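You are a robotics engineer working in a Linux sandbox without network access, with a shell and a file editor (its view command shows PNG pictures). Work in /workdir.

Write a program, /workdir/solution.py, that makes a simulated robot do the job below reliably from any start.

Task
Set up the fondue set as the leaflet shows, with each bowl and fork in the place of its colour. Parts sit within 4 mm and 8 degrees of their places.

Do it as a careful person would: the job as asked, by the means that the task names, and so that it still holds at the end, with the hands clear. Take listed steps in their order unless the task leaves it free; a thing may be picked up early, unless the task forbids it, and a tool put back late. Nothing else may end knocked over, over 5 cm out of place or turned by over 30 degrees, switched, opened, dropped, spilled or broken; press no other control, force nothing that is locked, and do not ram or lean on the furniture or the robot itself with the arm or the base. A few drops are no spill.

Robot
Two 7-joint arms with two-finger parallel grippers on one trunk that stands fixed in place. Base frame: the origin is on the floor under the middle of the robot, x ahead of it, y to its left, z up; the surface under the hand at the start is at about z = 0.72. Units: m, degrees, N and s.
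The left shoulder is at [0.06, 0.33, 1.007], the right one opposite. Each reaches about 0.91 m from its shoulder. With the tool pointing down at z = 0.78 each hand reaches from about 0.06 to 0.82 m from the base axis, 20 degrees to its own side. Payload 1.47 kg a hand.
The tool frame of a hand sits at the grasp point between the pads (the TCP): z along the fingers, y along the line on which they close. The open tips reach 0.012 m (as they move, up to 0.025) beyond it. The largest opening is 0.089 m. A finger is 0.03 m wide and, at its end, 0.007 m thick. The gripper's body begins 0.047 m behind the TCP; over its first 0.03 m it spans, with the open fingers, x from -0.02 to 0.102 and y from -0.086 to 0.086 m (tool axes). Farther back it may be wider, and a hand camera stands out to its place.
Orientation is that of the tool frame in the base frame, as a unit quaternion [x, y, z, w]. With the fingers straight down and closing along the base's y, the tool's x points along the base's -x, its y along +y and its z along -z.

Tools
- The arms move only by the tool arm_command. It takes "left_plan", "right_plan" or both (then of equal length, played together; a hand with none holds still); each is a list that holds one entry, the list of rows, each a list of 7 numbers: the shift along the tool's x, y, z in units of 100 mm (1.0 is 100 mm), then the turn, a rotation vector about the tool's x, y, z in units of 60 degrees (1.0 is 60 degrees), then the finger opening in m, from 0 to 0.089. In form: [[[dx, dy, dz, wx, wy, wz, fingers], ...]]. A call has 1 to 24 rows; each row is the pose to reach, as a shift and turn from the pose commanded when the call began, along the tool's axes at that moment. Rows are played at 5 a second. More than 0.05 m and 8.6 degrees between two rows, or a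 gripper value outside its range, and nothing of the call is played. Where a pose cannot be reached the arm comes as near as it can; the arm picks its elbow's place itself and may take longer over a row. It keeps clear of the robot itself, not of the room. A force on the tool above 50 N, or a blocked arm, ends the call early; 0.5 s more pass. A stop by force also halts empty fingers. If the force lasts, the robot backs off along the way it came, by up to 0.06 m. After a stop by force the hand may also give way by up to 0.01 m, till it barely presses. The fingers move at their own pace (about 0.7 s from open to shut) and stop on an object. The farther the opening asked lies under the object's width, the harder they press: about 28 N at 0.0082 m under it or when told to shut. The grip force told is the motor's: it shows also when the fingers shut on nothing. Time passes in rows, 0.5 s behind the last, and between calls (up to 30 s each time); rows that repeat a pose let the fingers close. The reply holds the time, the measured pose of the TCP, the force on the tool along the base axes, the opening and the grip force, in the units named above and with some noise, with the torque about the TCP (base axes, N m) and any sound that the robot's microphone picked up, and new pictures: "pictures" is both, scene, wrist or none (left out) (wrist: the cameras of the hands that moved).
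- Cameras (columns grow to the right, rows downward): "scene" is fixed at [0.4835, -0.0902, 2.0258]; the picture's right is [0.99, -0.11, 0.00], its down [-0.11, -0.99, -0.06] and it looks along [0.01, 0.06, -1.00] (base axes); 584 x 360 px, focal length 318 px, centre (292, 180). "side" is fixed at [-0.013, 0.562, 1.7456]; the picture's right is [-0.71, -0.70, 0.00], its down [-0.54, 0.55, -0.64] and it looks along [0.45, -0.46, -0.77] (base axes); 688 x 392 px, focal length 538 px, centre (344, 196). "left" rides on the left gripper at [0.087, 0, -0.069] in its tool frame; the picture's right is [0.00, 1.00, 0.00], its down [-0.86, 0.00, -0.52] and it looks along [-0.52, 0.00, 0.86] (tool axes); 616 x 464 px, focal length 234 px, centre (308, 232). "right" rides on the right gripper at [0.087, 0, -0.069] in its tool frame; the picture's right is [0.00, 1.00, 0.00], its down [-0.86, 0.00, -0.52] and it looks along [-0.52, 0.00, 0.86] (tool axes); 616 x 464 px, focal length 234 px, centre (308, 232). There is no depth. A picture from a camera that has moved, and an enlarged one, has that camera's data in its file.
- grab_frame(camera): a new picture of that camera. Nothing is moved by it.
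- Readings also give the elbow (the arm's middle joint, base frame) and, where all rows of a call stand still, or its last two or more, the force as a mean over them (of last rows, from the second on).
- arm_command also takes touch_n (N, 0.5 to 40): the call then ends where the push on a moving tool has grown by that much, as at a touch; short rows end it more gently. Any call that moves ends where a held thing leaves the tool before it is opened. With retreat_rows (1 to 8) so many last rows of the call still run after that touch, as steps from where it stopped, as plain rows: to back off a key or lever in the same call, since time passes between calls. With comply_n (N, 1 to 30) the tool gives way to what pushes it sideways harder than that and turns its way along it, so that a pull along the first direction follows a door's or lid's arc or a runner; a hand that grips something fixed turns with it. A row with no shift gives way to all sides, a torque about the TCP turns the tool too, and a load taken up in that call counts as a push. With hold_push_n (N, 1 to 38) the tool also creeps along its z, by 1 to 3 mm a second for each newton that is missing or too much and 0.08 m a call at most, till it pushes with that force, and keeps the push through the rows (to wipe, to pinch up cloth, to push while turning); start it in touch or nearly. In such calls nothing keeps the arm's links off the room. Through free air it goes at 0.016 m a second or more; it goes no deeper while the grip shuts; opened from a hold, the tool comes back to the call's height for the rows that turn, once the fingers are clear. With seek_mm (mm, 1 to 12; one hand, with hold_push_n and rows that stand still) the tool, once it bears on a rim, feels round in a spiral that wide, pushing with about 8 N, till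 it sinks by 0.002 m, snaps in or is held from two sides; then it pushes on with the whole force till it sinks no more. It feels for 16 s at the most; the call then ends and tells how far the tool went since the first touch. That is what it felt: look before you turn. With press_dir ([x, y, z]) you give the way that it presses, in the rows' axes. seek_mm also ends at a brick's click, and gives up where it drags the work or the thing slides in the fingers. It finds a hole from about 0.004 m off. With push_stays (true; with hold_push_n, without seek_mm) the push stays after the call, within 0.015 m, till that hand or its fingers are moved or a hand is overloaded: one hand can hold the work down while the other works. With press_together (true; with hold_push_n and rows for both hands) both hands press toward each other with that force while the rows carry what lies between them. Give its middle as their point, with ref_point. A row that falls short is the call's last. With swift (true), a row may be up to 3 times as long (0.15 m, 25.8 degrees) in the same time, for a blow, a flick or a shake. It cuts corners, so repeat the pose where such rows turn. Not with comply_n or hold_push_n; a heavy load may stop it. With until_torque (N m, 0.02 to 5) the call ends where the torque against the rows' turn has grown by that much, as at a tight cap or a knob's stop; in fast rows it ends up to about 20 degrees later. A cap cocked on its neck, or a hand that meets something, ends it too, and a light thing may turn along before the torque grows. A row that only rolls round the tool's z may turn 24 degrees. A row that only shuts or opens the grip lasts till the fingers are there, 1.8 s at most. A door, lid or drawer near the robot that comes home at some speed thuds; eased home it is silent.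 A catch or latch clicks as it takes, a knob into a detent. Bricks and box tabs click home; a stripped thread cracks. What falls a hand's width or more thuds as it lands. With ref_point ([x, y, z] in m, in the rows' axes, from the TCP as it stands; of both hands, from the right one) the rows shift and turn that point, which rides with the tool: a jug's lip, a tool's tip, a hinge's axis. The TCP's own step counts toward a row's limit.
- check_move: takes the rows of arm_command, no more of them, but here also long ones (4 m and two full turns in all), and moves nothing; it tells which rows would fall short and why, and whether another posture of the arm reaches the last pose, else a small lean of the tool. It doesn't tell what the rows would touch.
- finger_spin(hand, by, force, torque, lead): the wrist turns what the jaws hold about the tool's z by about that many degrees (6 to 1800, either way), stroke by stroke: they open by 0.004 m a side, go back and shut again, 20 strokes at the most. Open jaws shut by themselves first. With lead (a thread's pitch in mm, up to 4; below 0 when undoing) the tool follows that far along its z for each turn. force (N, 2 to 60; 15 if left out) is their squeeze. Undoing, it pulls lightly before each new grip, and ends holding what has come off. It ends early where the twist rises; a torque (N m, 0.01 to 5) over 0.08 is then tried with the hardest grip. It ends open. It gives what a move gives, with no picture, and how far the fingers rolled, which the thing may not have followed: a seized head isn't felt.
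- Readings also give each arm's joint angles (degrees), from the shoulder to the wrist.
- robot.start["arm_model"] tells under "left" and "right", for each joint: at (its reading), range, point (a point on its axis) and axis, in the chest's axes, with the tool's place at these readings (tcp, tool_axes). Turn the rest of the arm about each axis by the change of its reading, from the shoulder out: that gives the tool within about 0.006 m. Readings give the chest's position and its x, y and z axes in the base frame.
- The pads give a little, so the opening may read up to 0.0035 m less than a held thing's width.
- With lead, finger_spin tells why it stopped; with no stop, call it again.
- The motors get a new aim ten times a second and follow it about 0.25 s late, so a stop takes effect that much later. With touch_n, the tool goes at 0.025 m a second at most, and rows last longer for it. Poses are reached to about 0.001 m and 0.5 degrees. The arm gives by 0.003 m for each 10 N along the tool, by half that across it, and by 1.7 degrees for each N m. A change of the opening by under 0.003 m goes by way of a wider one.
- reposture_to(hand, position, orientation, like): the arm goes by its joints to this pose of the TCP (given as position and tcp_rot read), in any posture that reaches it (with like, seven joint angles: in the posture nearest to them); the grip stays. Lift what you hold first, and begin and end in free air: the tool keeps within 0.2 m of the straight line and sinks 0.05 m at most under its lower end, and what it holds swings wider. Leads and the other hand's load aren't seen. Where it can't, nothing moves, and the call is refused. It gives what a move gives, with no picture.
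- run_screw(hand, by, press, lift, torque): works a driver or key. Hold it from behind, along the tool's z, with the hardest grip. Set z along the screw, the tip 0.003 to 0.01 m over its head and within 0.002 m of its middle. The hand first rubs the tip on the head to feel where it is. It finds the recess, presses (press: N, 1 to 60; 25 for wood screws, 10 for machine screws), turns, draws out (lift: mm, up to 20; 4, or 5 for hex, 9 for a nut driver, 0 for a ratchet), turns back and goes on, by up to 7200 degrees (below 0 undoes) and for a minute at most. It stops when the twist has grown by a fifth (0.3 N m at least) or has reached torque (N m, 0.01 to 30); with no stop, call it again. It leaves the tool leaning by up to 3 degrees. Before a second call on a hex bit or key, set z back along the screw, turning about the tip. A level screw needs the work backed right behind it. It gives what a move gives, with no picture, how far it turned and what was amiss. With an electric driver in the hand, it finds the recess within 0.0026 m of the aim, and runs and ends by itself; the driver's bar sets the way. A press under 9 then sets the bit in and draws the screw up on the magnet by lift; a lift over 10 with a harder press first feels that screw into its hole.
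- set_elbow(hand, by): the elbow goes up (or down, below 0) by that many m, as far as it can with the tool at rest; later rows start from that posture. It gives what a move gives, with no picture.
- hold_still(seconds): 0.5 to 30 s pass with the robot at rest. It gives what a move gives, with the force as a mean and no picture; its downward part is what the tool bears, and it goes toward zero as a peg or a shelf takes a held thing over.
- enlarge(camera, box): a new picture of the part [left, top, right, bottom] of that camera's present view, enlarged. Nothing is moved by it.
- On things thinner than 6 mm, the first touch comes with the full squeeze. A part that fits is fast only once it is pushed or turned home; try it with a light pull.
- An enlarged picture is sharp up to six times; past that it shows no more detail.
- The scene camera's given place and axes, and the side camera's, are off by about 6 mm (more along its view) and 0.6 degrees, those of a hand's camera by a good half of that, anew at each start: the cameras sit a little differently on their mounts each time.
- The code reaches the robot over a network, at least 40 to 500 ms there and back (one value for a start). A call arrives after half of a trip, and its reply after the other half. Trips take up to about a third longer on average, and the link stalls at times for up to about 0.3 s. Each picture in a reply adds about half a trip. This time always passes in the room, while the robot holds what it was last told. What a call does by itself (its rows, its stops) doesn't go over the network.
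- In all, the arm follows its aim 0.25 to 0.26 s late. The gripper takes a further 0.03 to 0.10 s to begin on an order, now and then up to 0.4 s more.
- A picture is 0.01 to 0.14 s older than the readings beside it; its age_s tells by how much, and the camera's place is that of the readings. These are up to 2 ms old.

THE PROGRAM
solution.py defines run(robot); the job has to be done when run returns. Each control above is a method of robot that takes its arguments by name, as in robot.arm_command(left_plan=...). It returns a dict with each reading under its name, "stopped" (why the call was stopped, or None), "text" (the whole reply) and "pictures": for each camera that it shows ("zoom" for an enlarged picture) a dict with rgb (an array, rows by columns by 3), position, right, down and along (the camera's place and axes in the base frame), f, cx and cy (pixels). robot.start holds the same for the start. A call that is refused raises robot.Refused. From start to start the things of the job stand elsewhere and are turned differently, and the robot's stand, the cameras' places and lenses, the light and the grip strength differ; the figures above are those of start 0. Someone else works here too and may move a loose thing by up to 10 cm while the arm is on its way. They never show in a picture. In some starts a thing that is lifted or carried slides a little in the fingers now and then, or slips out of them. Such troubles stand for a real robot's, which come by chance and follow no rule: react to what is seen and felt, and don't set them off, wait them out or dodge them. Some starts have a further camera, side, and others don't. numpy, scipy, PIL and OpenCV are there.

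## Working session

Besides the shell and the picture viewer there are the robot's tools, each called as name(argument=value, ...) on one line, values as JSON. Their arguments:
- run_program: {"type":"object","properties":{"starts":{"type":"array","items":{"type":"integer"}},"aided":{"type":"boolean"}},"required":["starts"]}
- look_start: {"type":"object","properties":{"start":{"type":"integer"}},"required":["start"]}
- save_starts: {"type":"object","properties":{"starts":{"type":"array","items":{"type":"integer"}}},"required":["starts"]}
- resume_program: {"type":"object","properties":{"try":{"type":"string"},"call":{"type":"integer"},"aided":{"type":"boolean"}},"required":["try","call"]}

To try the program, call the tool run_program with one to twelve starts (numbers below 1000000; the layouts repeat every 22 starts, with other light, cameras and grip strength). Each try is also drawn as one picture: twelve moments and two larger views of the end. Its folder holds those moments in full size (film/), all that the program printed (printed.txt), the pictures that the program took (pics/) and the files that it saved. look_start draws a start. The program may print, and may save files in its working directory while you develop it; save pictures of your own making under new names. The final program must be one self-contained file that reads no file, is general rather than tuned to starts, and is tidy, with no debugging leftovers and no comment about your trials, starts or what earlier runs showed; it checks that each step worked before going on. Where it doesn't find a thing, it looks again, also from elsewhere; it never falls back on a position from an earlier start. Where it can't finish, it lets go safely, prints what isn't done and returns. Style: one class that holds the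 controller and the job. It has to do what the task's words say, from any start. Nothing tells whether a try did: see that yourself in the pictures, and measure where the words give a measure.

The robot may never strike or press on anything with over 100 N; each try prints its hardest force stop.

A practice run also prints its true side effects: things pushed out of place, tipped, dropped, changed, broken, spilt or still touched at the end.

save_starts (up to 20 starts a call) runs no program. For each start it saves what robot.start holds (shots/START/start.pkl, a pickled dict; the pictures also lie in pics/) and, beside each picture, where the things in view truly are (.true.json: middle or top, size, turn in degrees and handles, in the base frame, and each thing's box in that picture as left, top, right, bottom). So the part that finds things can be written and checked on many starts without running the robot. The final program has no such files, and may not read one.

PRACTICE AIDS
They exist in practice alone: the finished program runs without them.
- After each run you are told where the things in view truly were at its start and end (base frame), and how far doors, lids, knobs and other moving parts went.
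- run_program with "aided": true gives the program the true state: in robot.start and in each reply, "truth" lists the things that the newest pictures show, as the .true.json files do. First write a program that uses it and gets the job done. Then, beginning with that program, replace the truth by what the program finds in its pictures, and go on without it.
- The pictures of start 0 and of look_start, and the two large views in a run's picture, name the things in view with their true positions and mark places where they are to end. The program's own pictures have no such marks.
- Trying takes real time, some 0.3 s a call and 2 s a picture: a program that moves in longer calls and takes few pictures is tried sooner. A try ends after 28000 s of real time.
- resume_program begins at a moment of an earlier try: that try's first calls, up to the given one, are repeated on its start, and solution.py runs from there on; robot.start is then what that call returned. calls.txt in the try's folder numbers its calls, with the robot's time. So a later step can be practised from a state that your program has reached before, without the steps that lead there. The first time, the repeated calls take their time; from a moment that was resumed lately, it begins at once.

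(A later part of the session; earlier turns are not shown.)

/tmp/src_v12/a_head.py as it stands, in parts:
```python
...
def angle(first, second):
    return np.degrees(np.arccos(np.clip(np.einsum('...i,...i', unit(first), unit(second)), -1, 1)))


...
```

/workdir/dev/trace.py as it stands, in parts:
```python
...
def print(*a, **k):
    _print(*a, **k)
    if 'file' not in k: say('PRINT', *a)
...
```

View /tmp/m2.png

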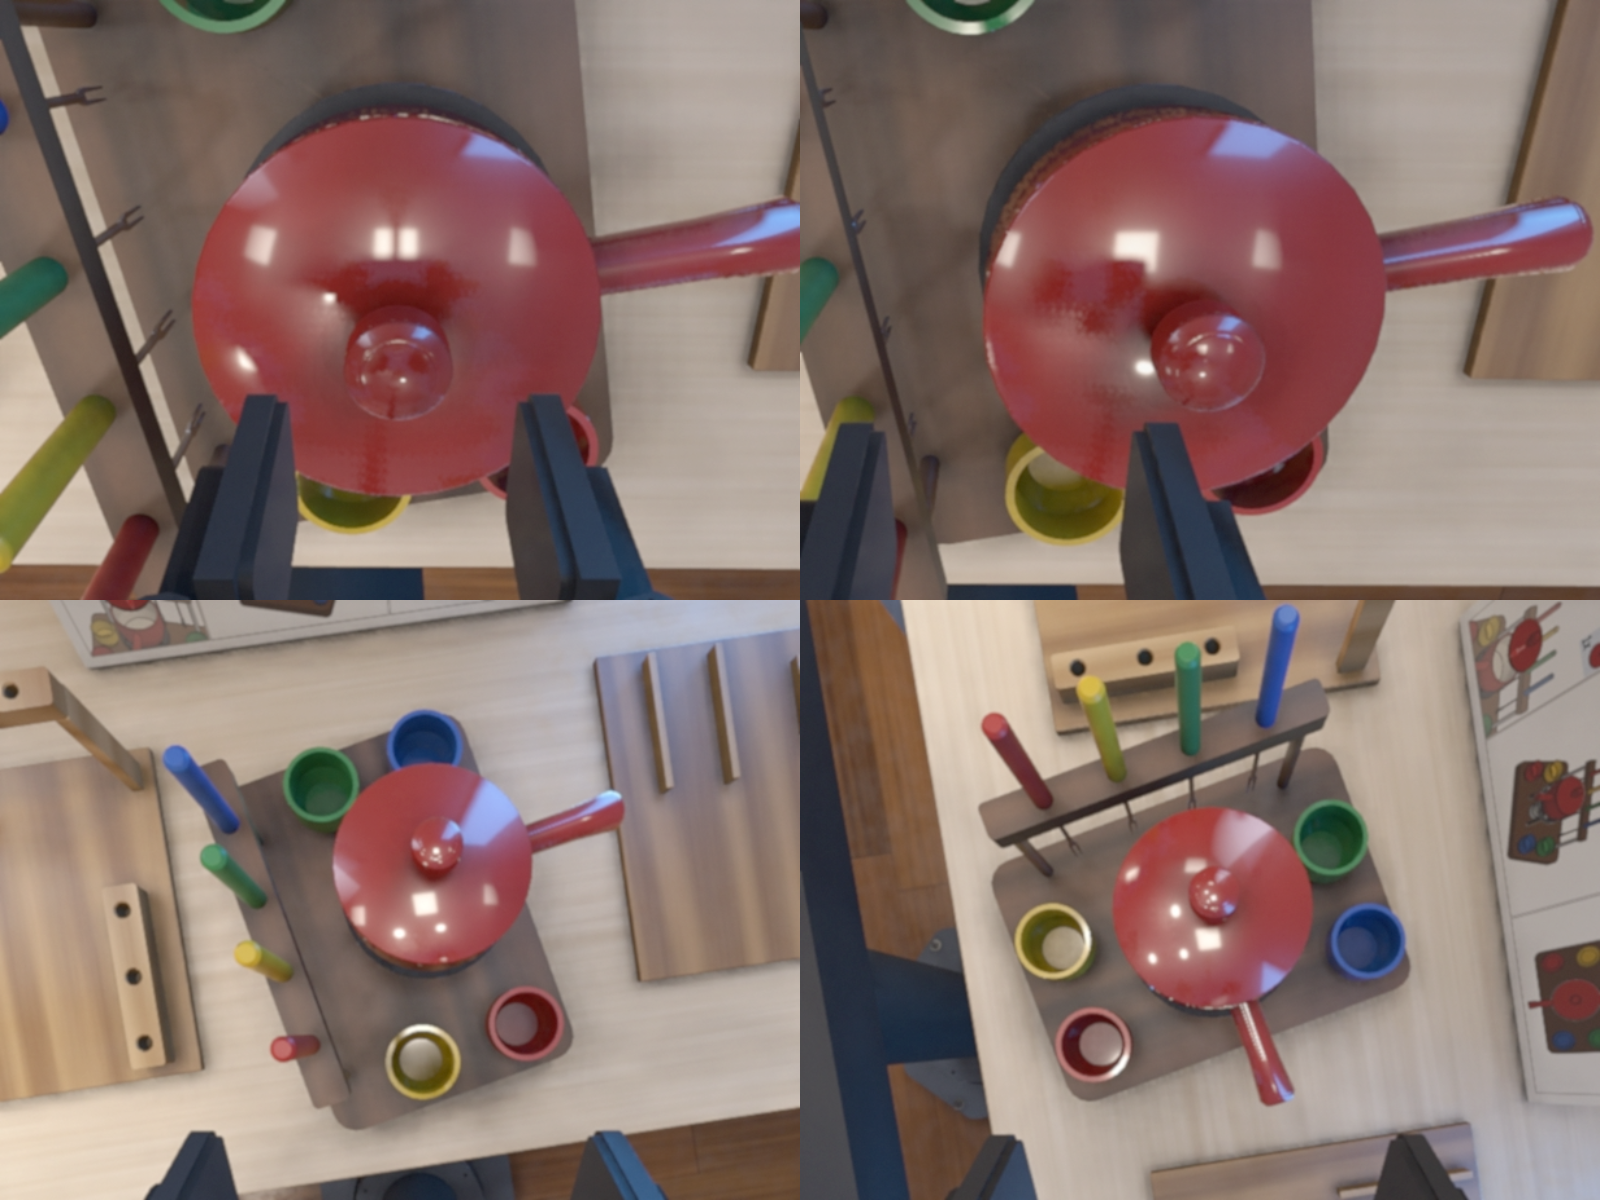

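```bash
cd /workdir && python - <<'E'
import cv2,glob,numpy as np
ds=sorted(glob.glob('runs/032_start*'))
for k in range(6):
    rows=[]
    for d in ds[2*k:2*k+2]:
        im=cv2.imread(d+'/film.png')[600:]
        im=cv2.resize(im,None,fx=1.5,fy=1.5,interpolation=cv2.INTER_CUBIC)
        cv2.putText(im,d[-3:],(5,34),0,1.2,(255,255,255),3); rows.append(im)
    cv2.imwrite(f'/tmp/t{k}.png',np.vstack(rows))
E
```

```text
(no output)
```

View /tmp/t0.png

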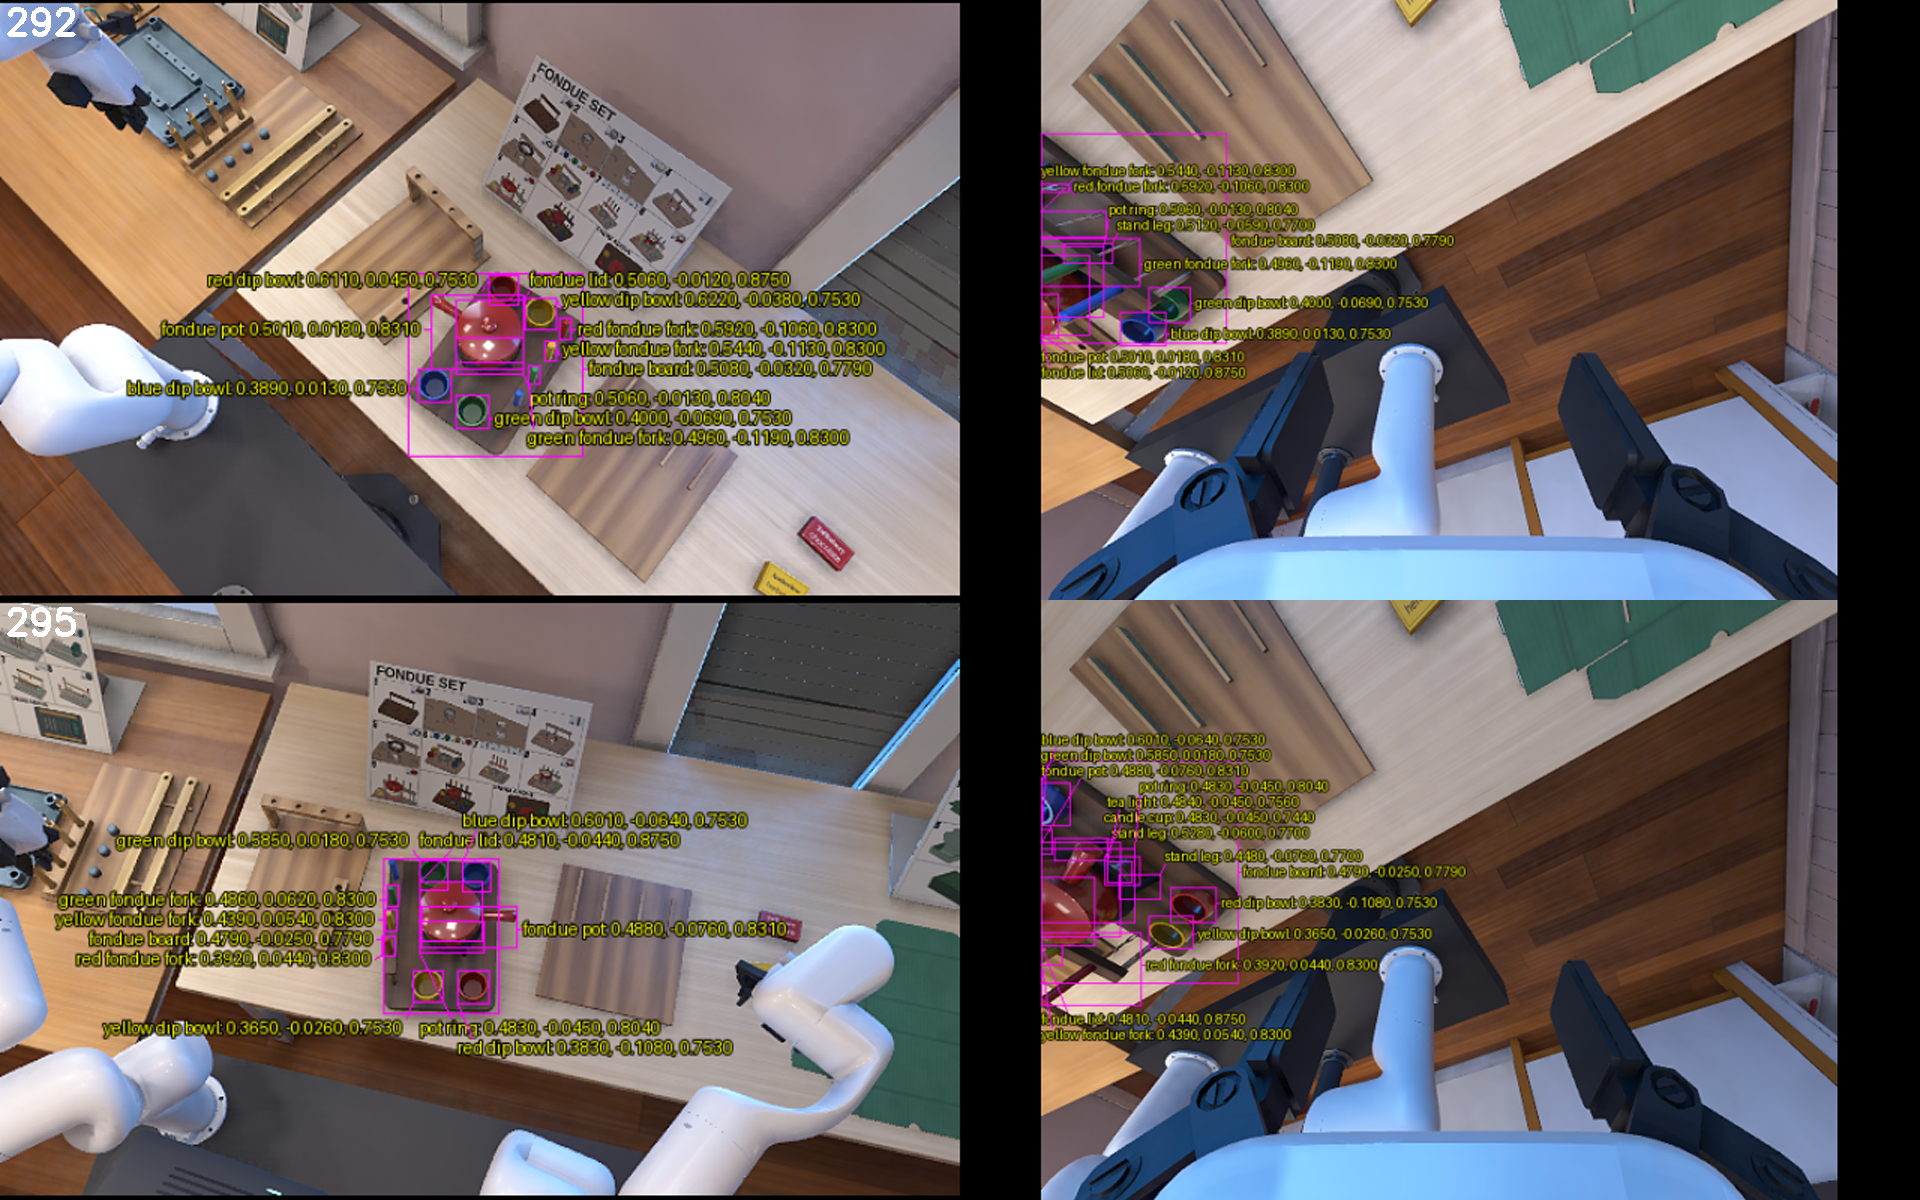

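View /tmp/t1.png

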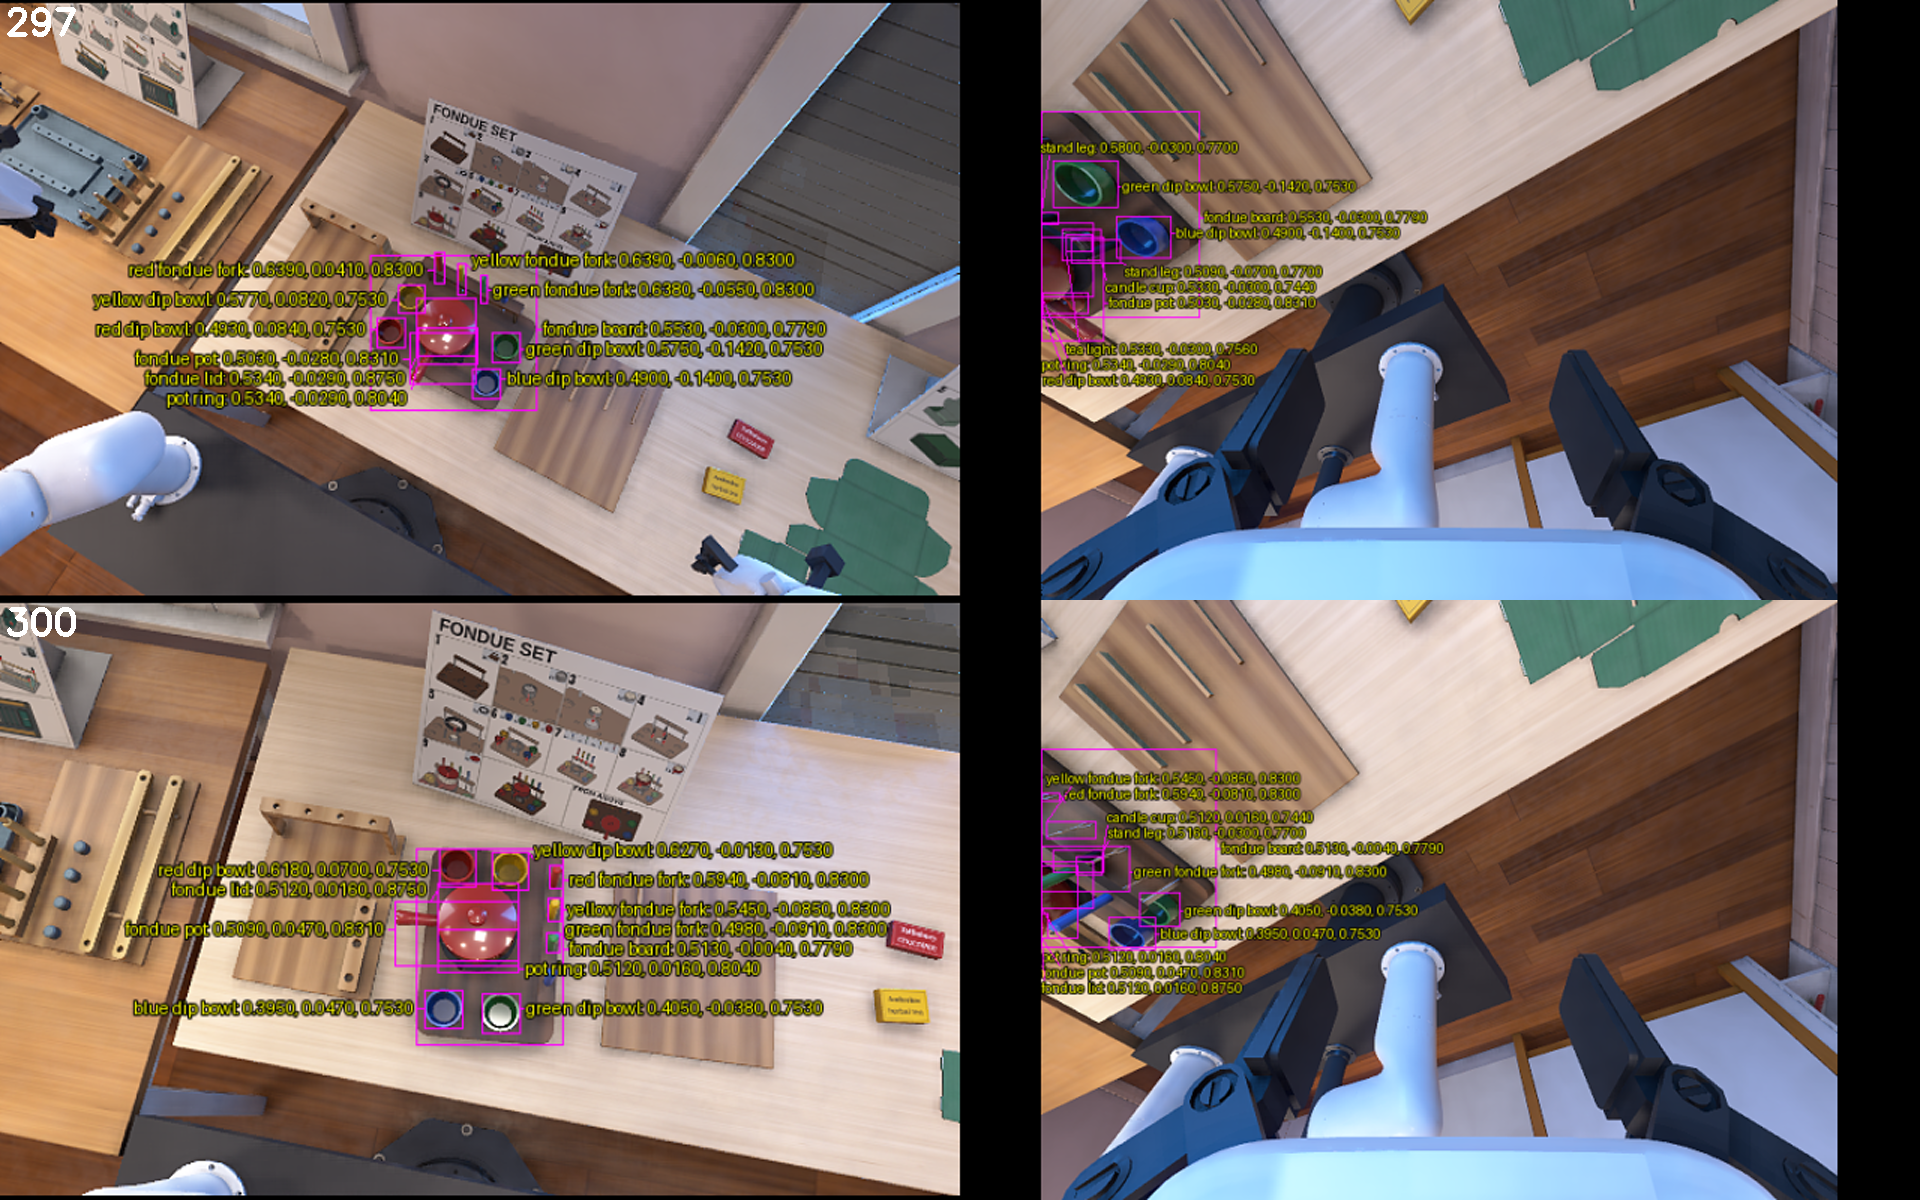

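View /tmp/t2.png

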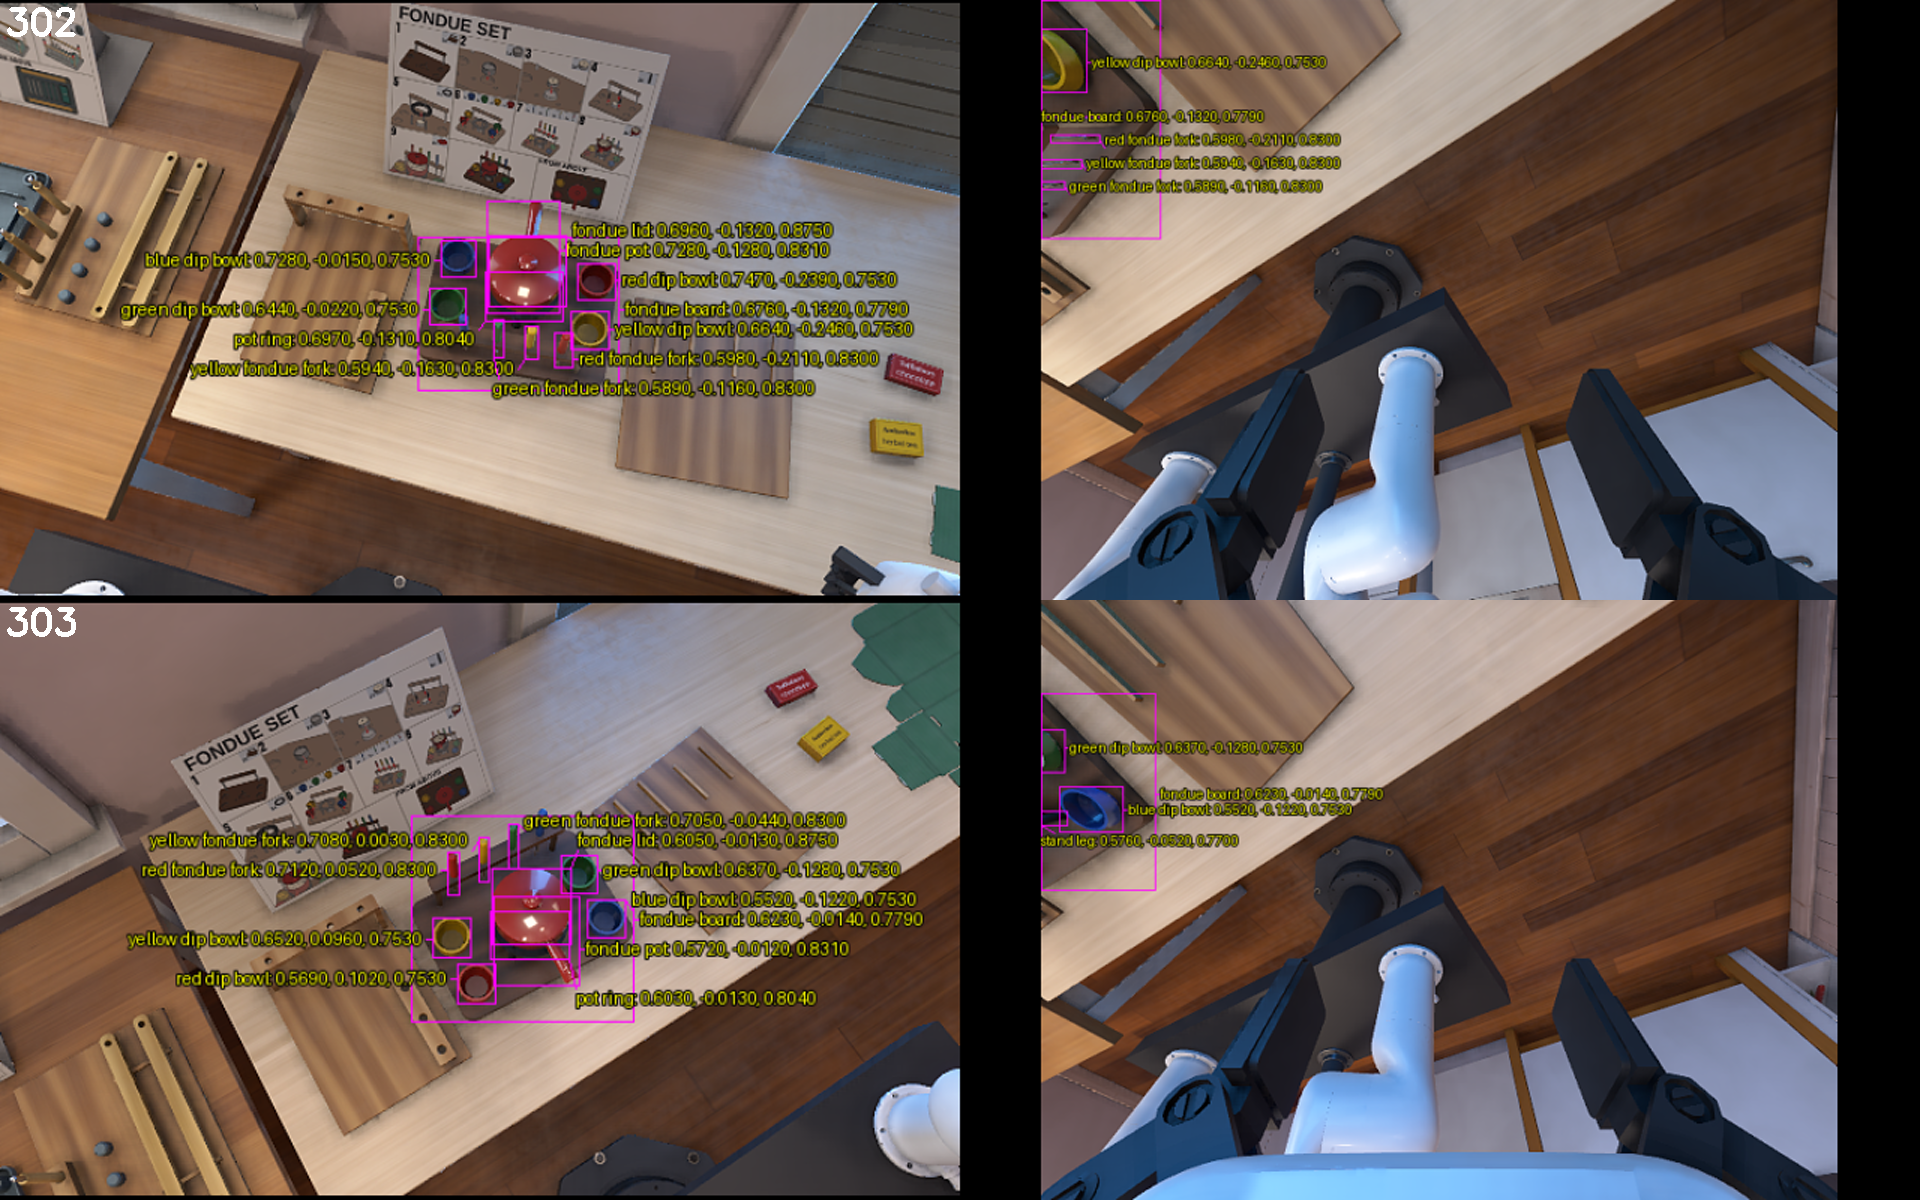

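View /tmp/t3.png

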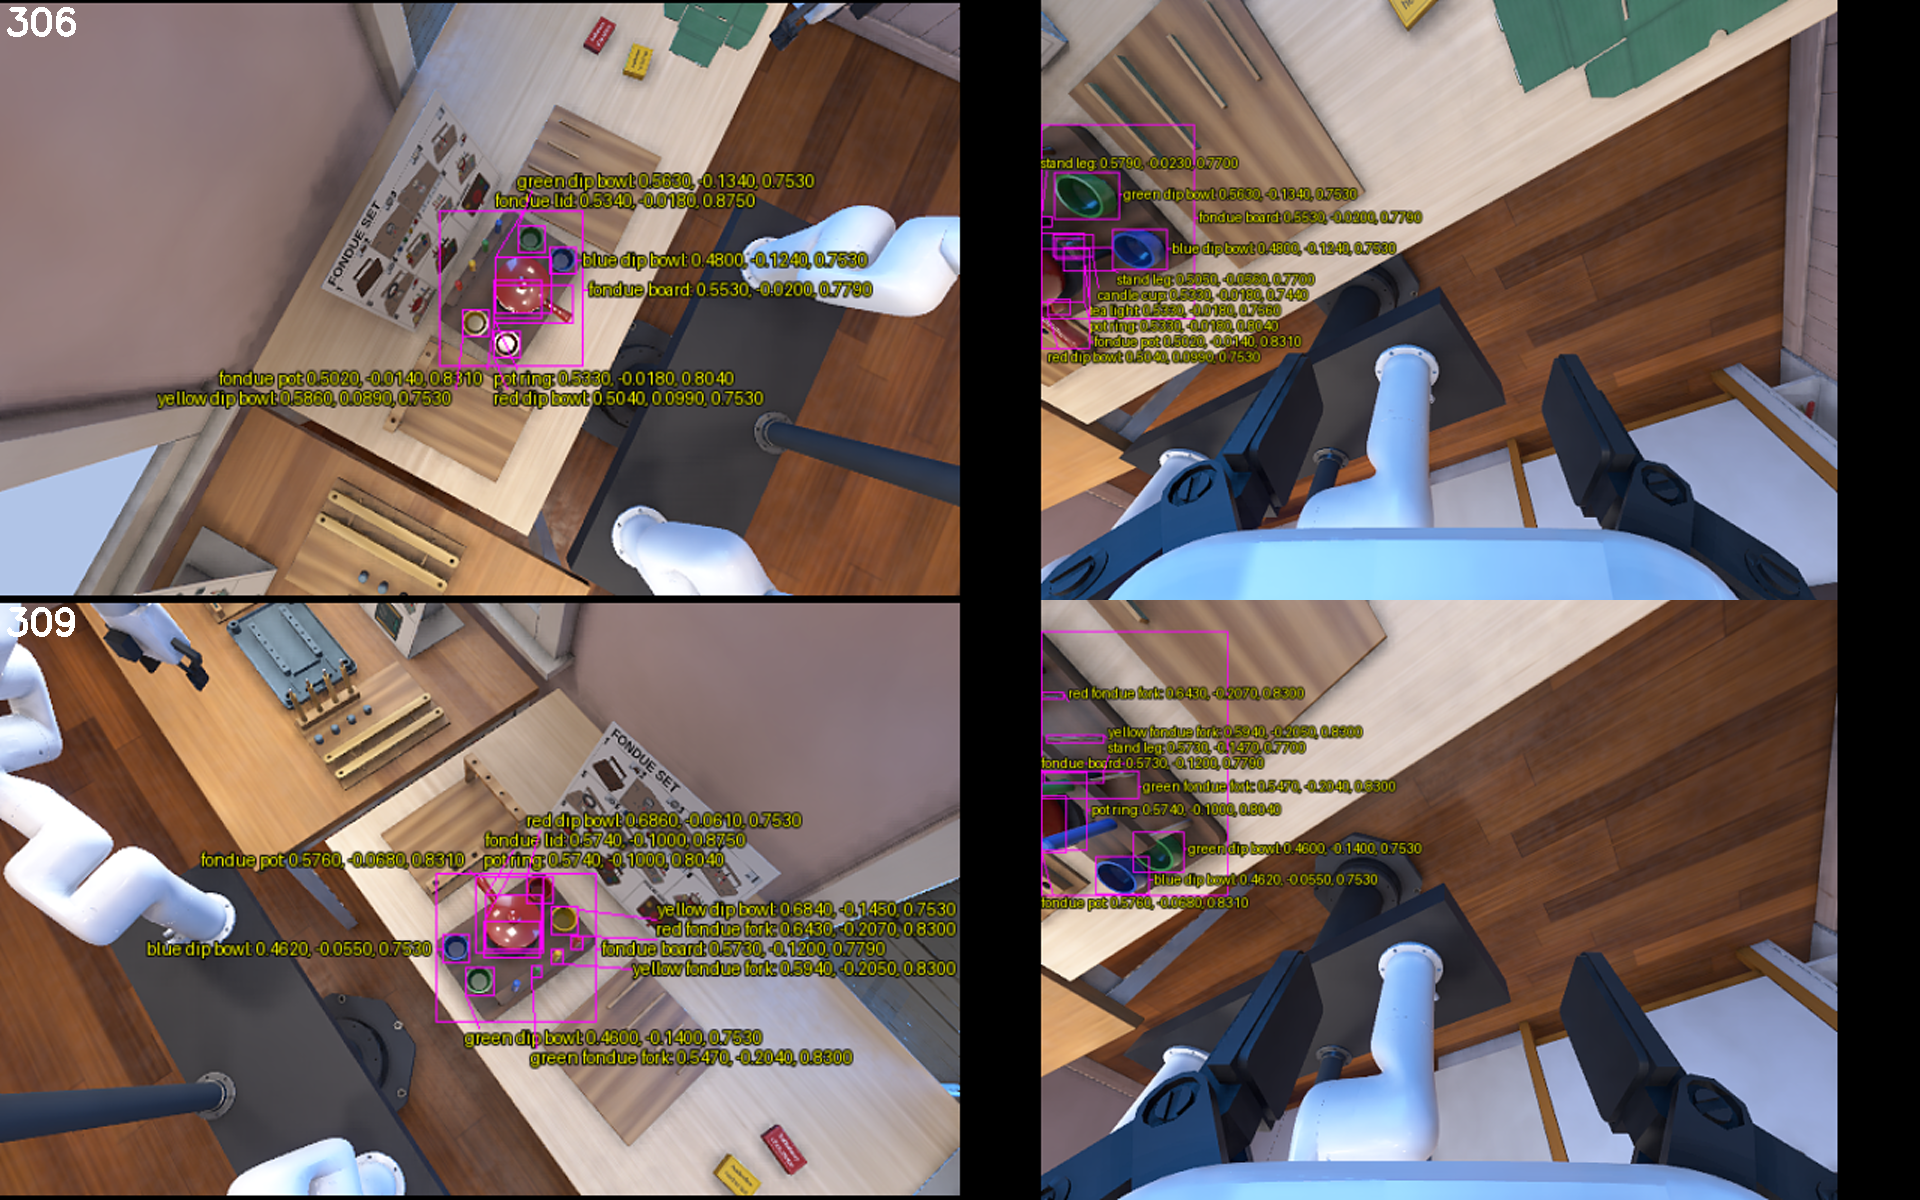

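View /tmp/t4.png

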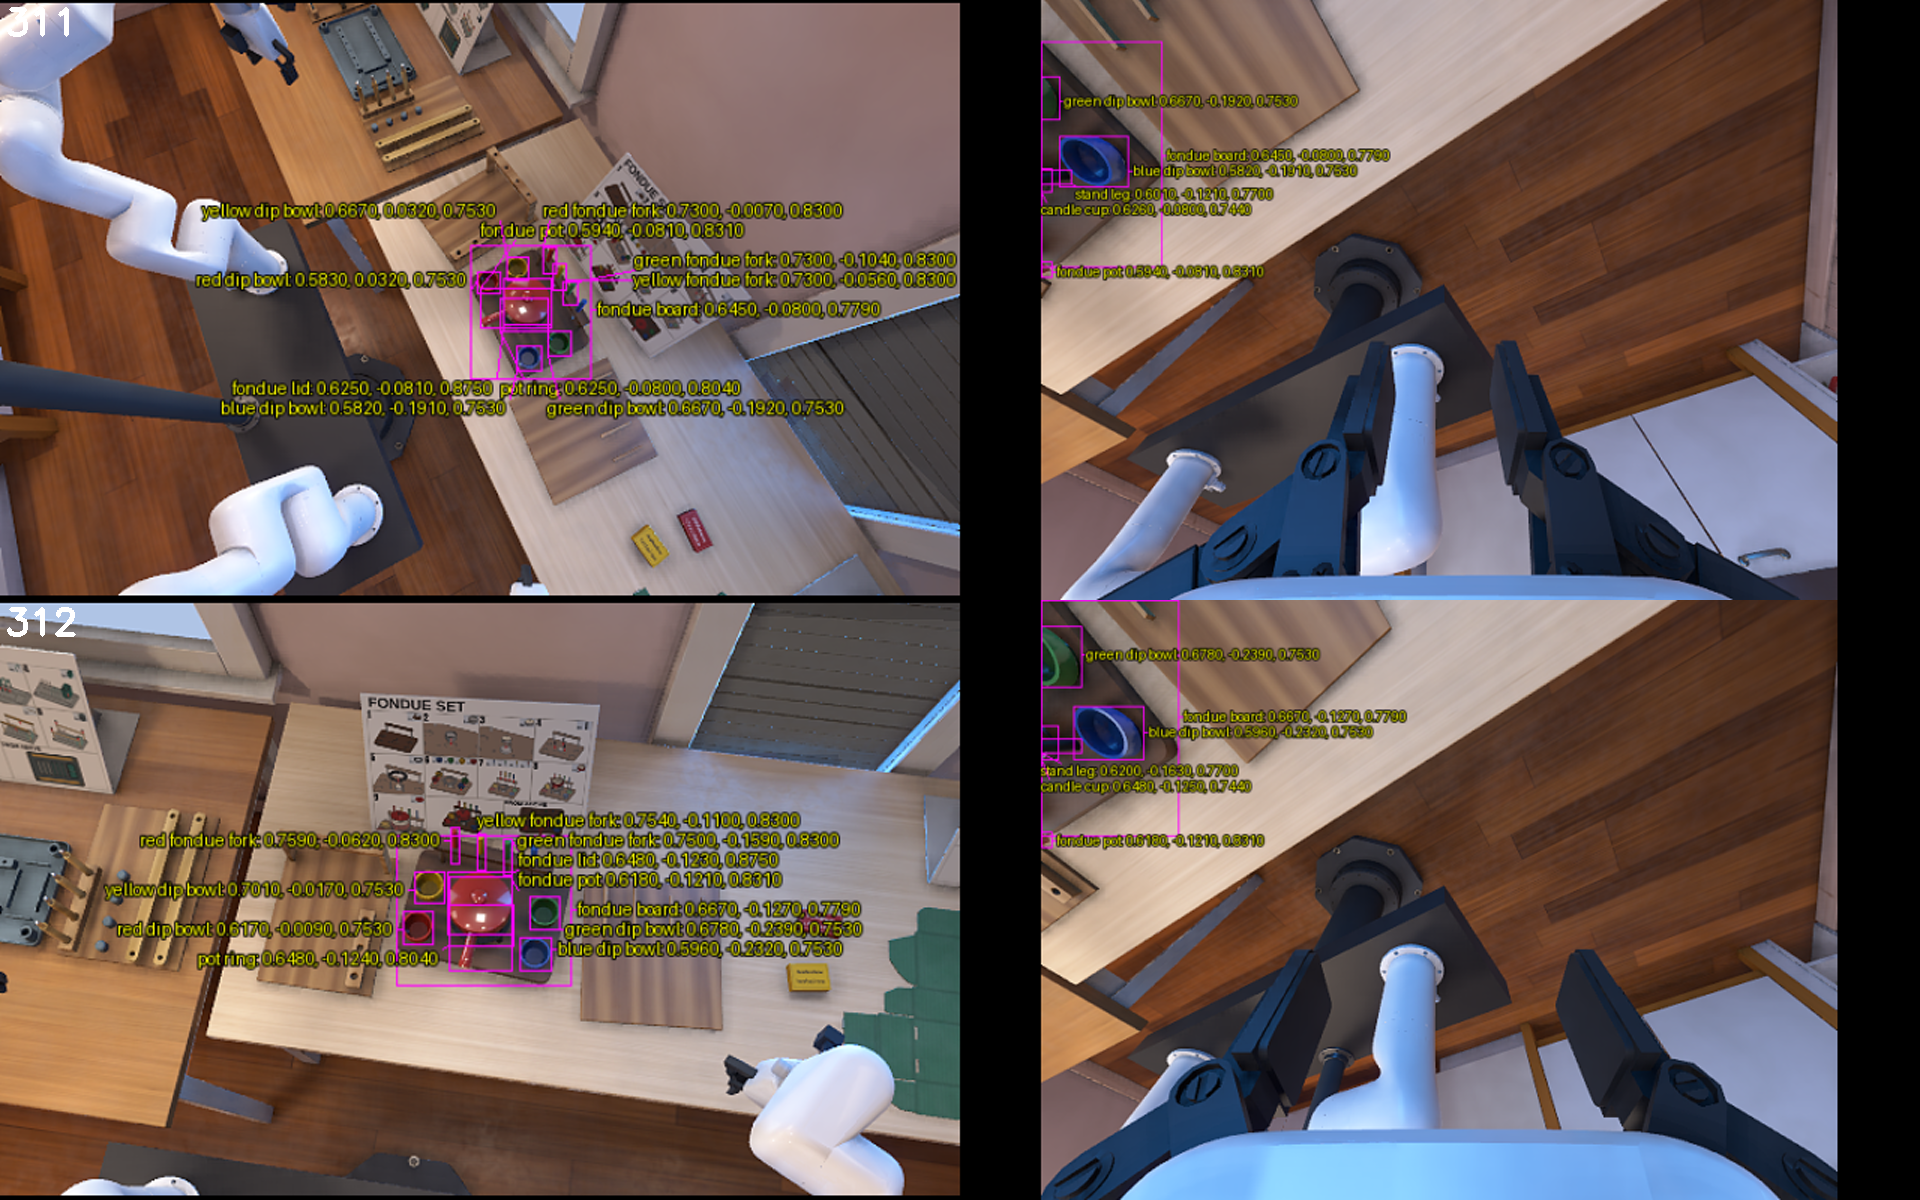

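View /tmp/t5.png

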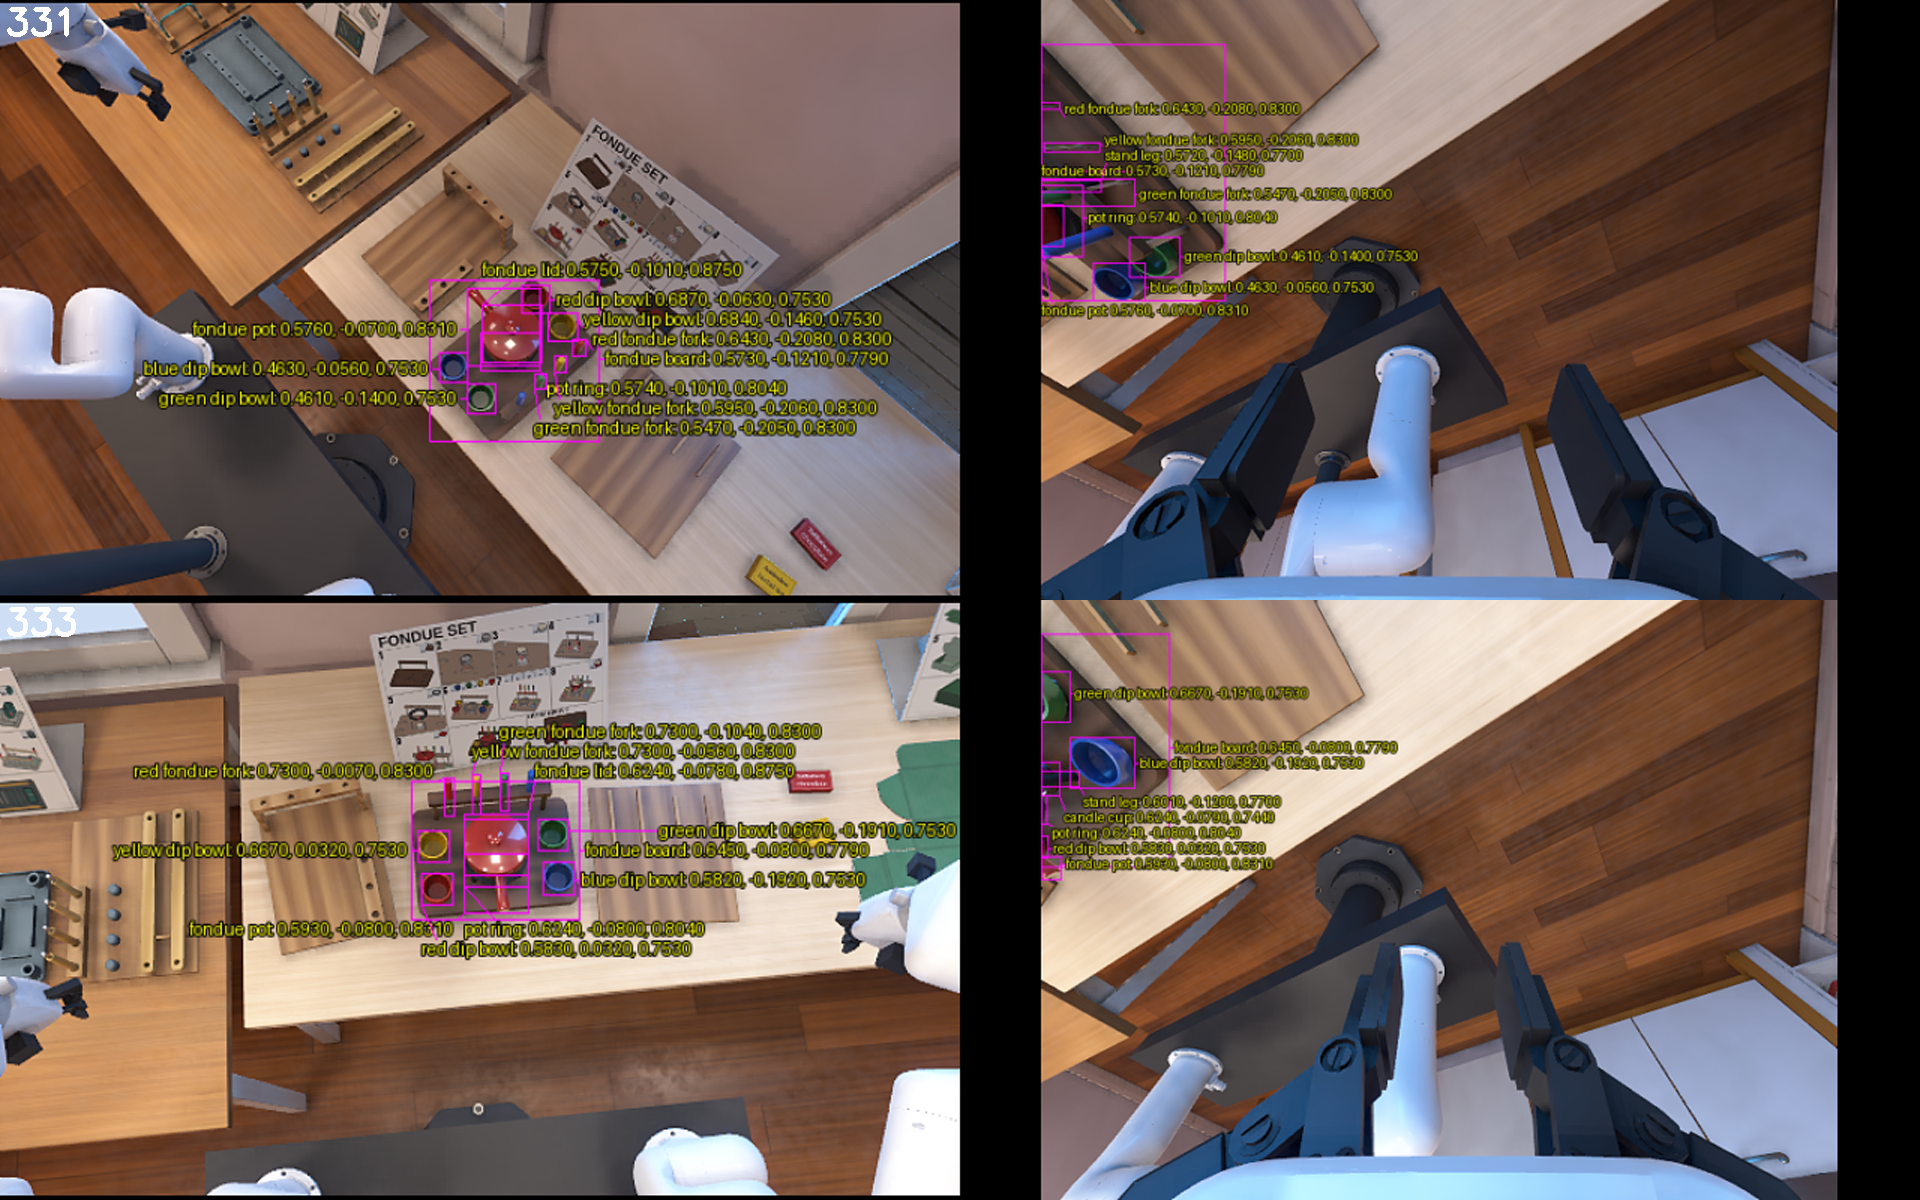

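```bash
cd /workdir && python - <<'E'
import numpy as np
P=dict(ring=(0,0),lid=(0,0),cup=(0,0),tea=(0,0),pot=(0,-31.5),rb=(-112,-42),yb=(-112,42),gb=(112,42),bb=(112,-42),rf=(-72,105),yf=(-24,105),gf=(24,105))
D='''292 508 -32 ring 506 -13 lid 506 -12 pot 501 18 rb 611 45 yb 622 -38 gb 400 -69 bb 389 13 rf 592 -106 yf 544 -113 gf 496 -119 leg 512 -59
295 479 -25 ring 483 -45 lid 481 -44 pot 488 -76 rb 383 -108 yb 365 -26 gb 585 18 bb 601 -64 rf 392 44 yf 439 54 gf 486 62 leg 528 -60 leg 448 -76 cup 483 -45 tea 484 -45
297 553 -30 ring 534 -29 lid 534 -29 pot 503 -28 rb 493 84 yb 577 82 gb 575 -142 bb 490 -140 rf 639 41 yf 639 -6 gf 638 -55 leg 580 -30 leg 509 -70 cup 533 -30 tea 533 -30
300 513 -4 ring 512 16 lid 512 16 pot 509 47 rb 618 70 yb 627 -13 gb 405 -38 bb 395 47 rf 594 -81 yf 545 -85 gf 498 -91 leg 516 -30 cup 512 16
302 676 -132 ring 697 -131 lid 696 -132 pot 728 -128 rb 747 -239 yb 664 -246 gb 644 -22 bb 728 -15 rf 598 -211 yf 594 -163 gf 589 -116
303 623 -14 ring 603 -13 lid 605 -13 pot 572 -12 rb 569 102 yb 652 96 gb 637 -128 bb 552 -122 rf 712 52 yf 708 3 gf 705 -44 leg 576 -52
306 553 -20 ring 533 -18 lid 534 -18 pot 502 -14 rb 504 99 yb 586 89 gb 563 -134 bb 480 -124 leg 579 -23 leg 505 -56 cup 533 -18 tea 533 -18
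309 573 -120 ring 574 -100 lid 574 -100 pot 576 -68 rb 686 -61 yb 684 -145 gb 460 -140 bb 462 -55 rf 643 -207 yf 594 -205 gf 547 -204 leg 573 -147
311 645 -80 ring 625 -80 lid 625 -81 pot 594 -81 rb 583 32 yb 667 32 gb 667 -192 bb 582 -191 rf 730 -7 yf 730 -56 gf 730 -104 leg 601 -121 cup 626 -80
312 667 -127 ring 648 -124 lid 648 -123 pot 618 -121 rb 617 -9 yb 701 -17 gb 678 -239 bb 596 -232 rf 759 -62 yf 754 -110 gf 750 -159 leg 620 -163 cup 648 -125
331 573 -121 ring 574 -101 lid 575 -101 pot 576 -70 rb 687 -63 yb 684 -146 gb 461 -140 bb 463 -56 rf 643 -208 yf 595 -206 gf 547 -205 leg 572 -148
333 645 -80 ring 624 -80 lid 624 -78 pot 593 -80 rb 583 32 yb 667 32 gb 667 -191 bb 582 -192 rf 730 -7 yf 730 -56 gf 730 -104 leg 601 -120 cup 624 -79'''
H=47*np.array([[np.cos(t),np.sin(t)] for t in np.radians([90,210,330])])
for l in D.split('\n'):
    t=l.split(); c=complex(float(t[1]),float(t[2]))
    it=[(t[i],complex(float(t[i+1]),float(t[i+2]))-c) for i in range(3,len(t),3)]
    r=sum(p*np.conj(complex(*P[n])-20j) for n,p in it if n in P); r/=abs(r)
    e=[(abs(p/r+20j-complex(*P[n])) if n in P else np.abs(H@[1,1j]-(p/r+20j)).min(),n) for n,p in it]
    print(t[0],f'board turn {np.degrees(np.angle(r)):.1f}  worst %.1f mm (%s)'%max(e))
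E
grep -c slipped runs/032_start*/printed.txt; cat runs/032_start*/printed.txt | sort | uniq -c
```

```text
292 board turn -172.0  worst 1.1 mm (ring)
295 board turn 11.3  worst 2.0 mm (lid)
297 board turn -90.8  worst 2.0 mm (pot)
300 board turn -174.0  worst 1.4 mm (pot)
302 board turn 94.9  worst 1.7 mm (lid)
303 board turn -94.0  worst 2.0 mm (lid)
306 board turn -96.2  worst 1.2 mm (rb)
309 board turn 178.5  worst 1.7 mm (pot)
311 board turn -90.0  worst 1.4 mm (bb)
312 board turn -95.5  worst 2.5 mm (pot)
331 board turn 178.3  worst 1.6 mm (pot)
333 board turn -90.0  worst 2.2 mm (lid)
runs/032_start292/printed.txt:0
runs/032_start295/printed.txt:1
runs/032_start297/printed.txt:1
runs/032_start300/printed.txt:0
runs/032_start302/printed.txt:0
runs/032_start303/printed.txt:0
runs/032_start306/printed.txt:0
runs/032_start309/printed.txt:4
runs/032_start311/printed.txt:0
runs/032_start312/printed.txt:0
runs/032_start331/printed.txt:0
runs/032_start333/printed.txt:1
      1 Setback: no hand can bring the yellow bowl to its place.
      1 Setback: the blue bowl slipped out of the fingers.
      1 Setback: the blue fork does not go where it should.
      1 Setback: the blue fork is not where it was.
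      1 Setback: the blue fork slipped out of the fingers.
      2 Setback: the board is not where it was.
      1 Setback: the cup is not where it was.
      1 Setback: the cup slipped out of the fingers.
      1 Setback: the grip on the tea light missed.
      1 Setback: the grip on the yellow fork missed.
      1 Setback: the left hand cannot get clear.
      1 Setback: the red bowl slipped out of the fingers.
      1 Setback: the red fork slipped out of the fingers.
      1 Setback: the ring slipped out of the fingers.
      1 Setback: the tea light is not where it was.
      1 Setback: the yellow bowl slipped out of the fingers.
     12 The fondue set is set up.
```

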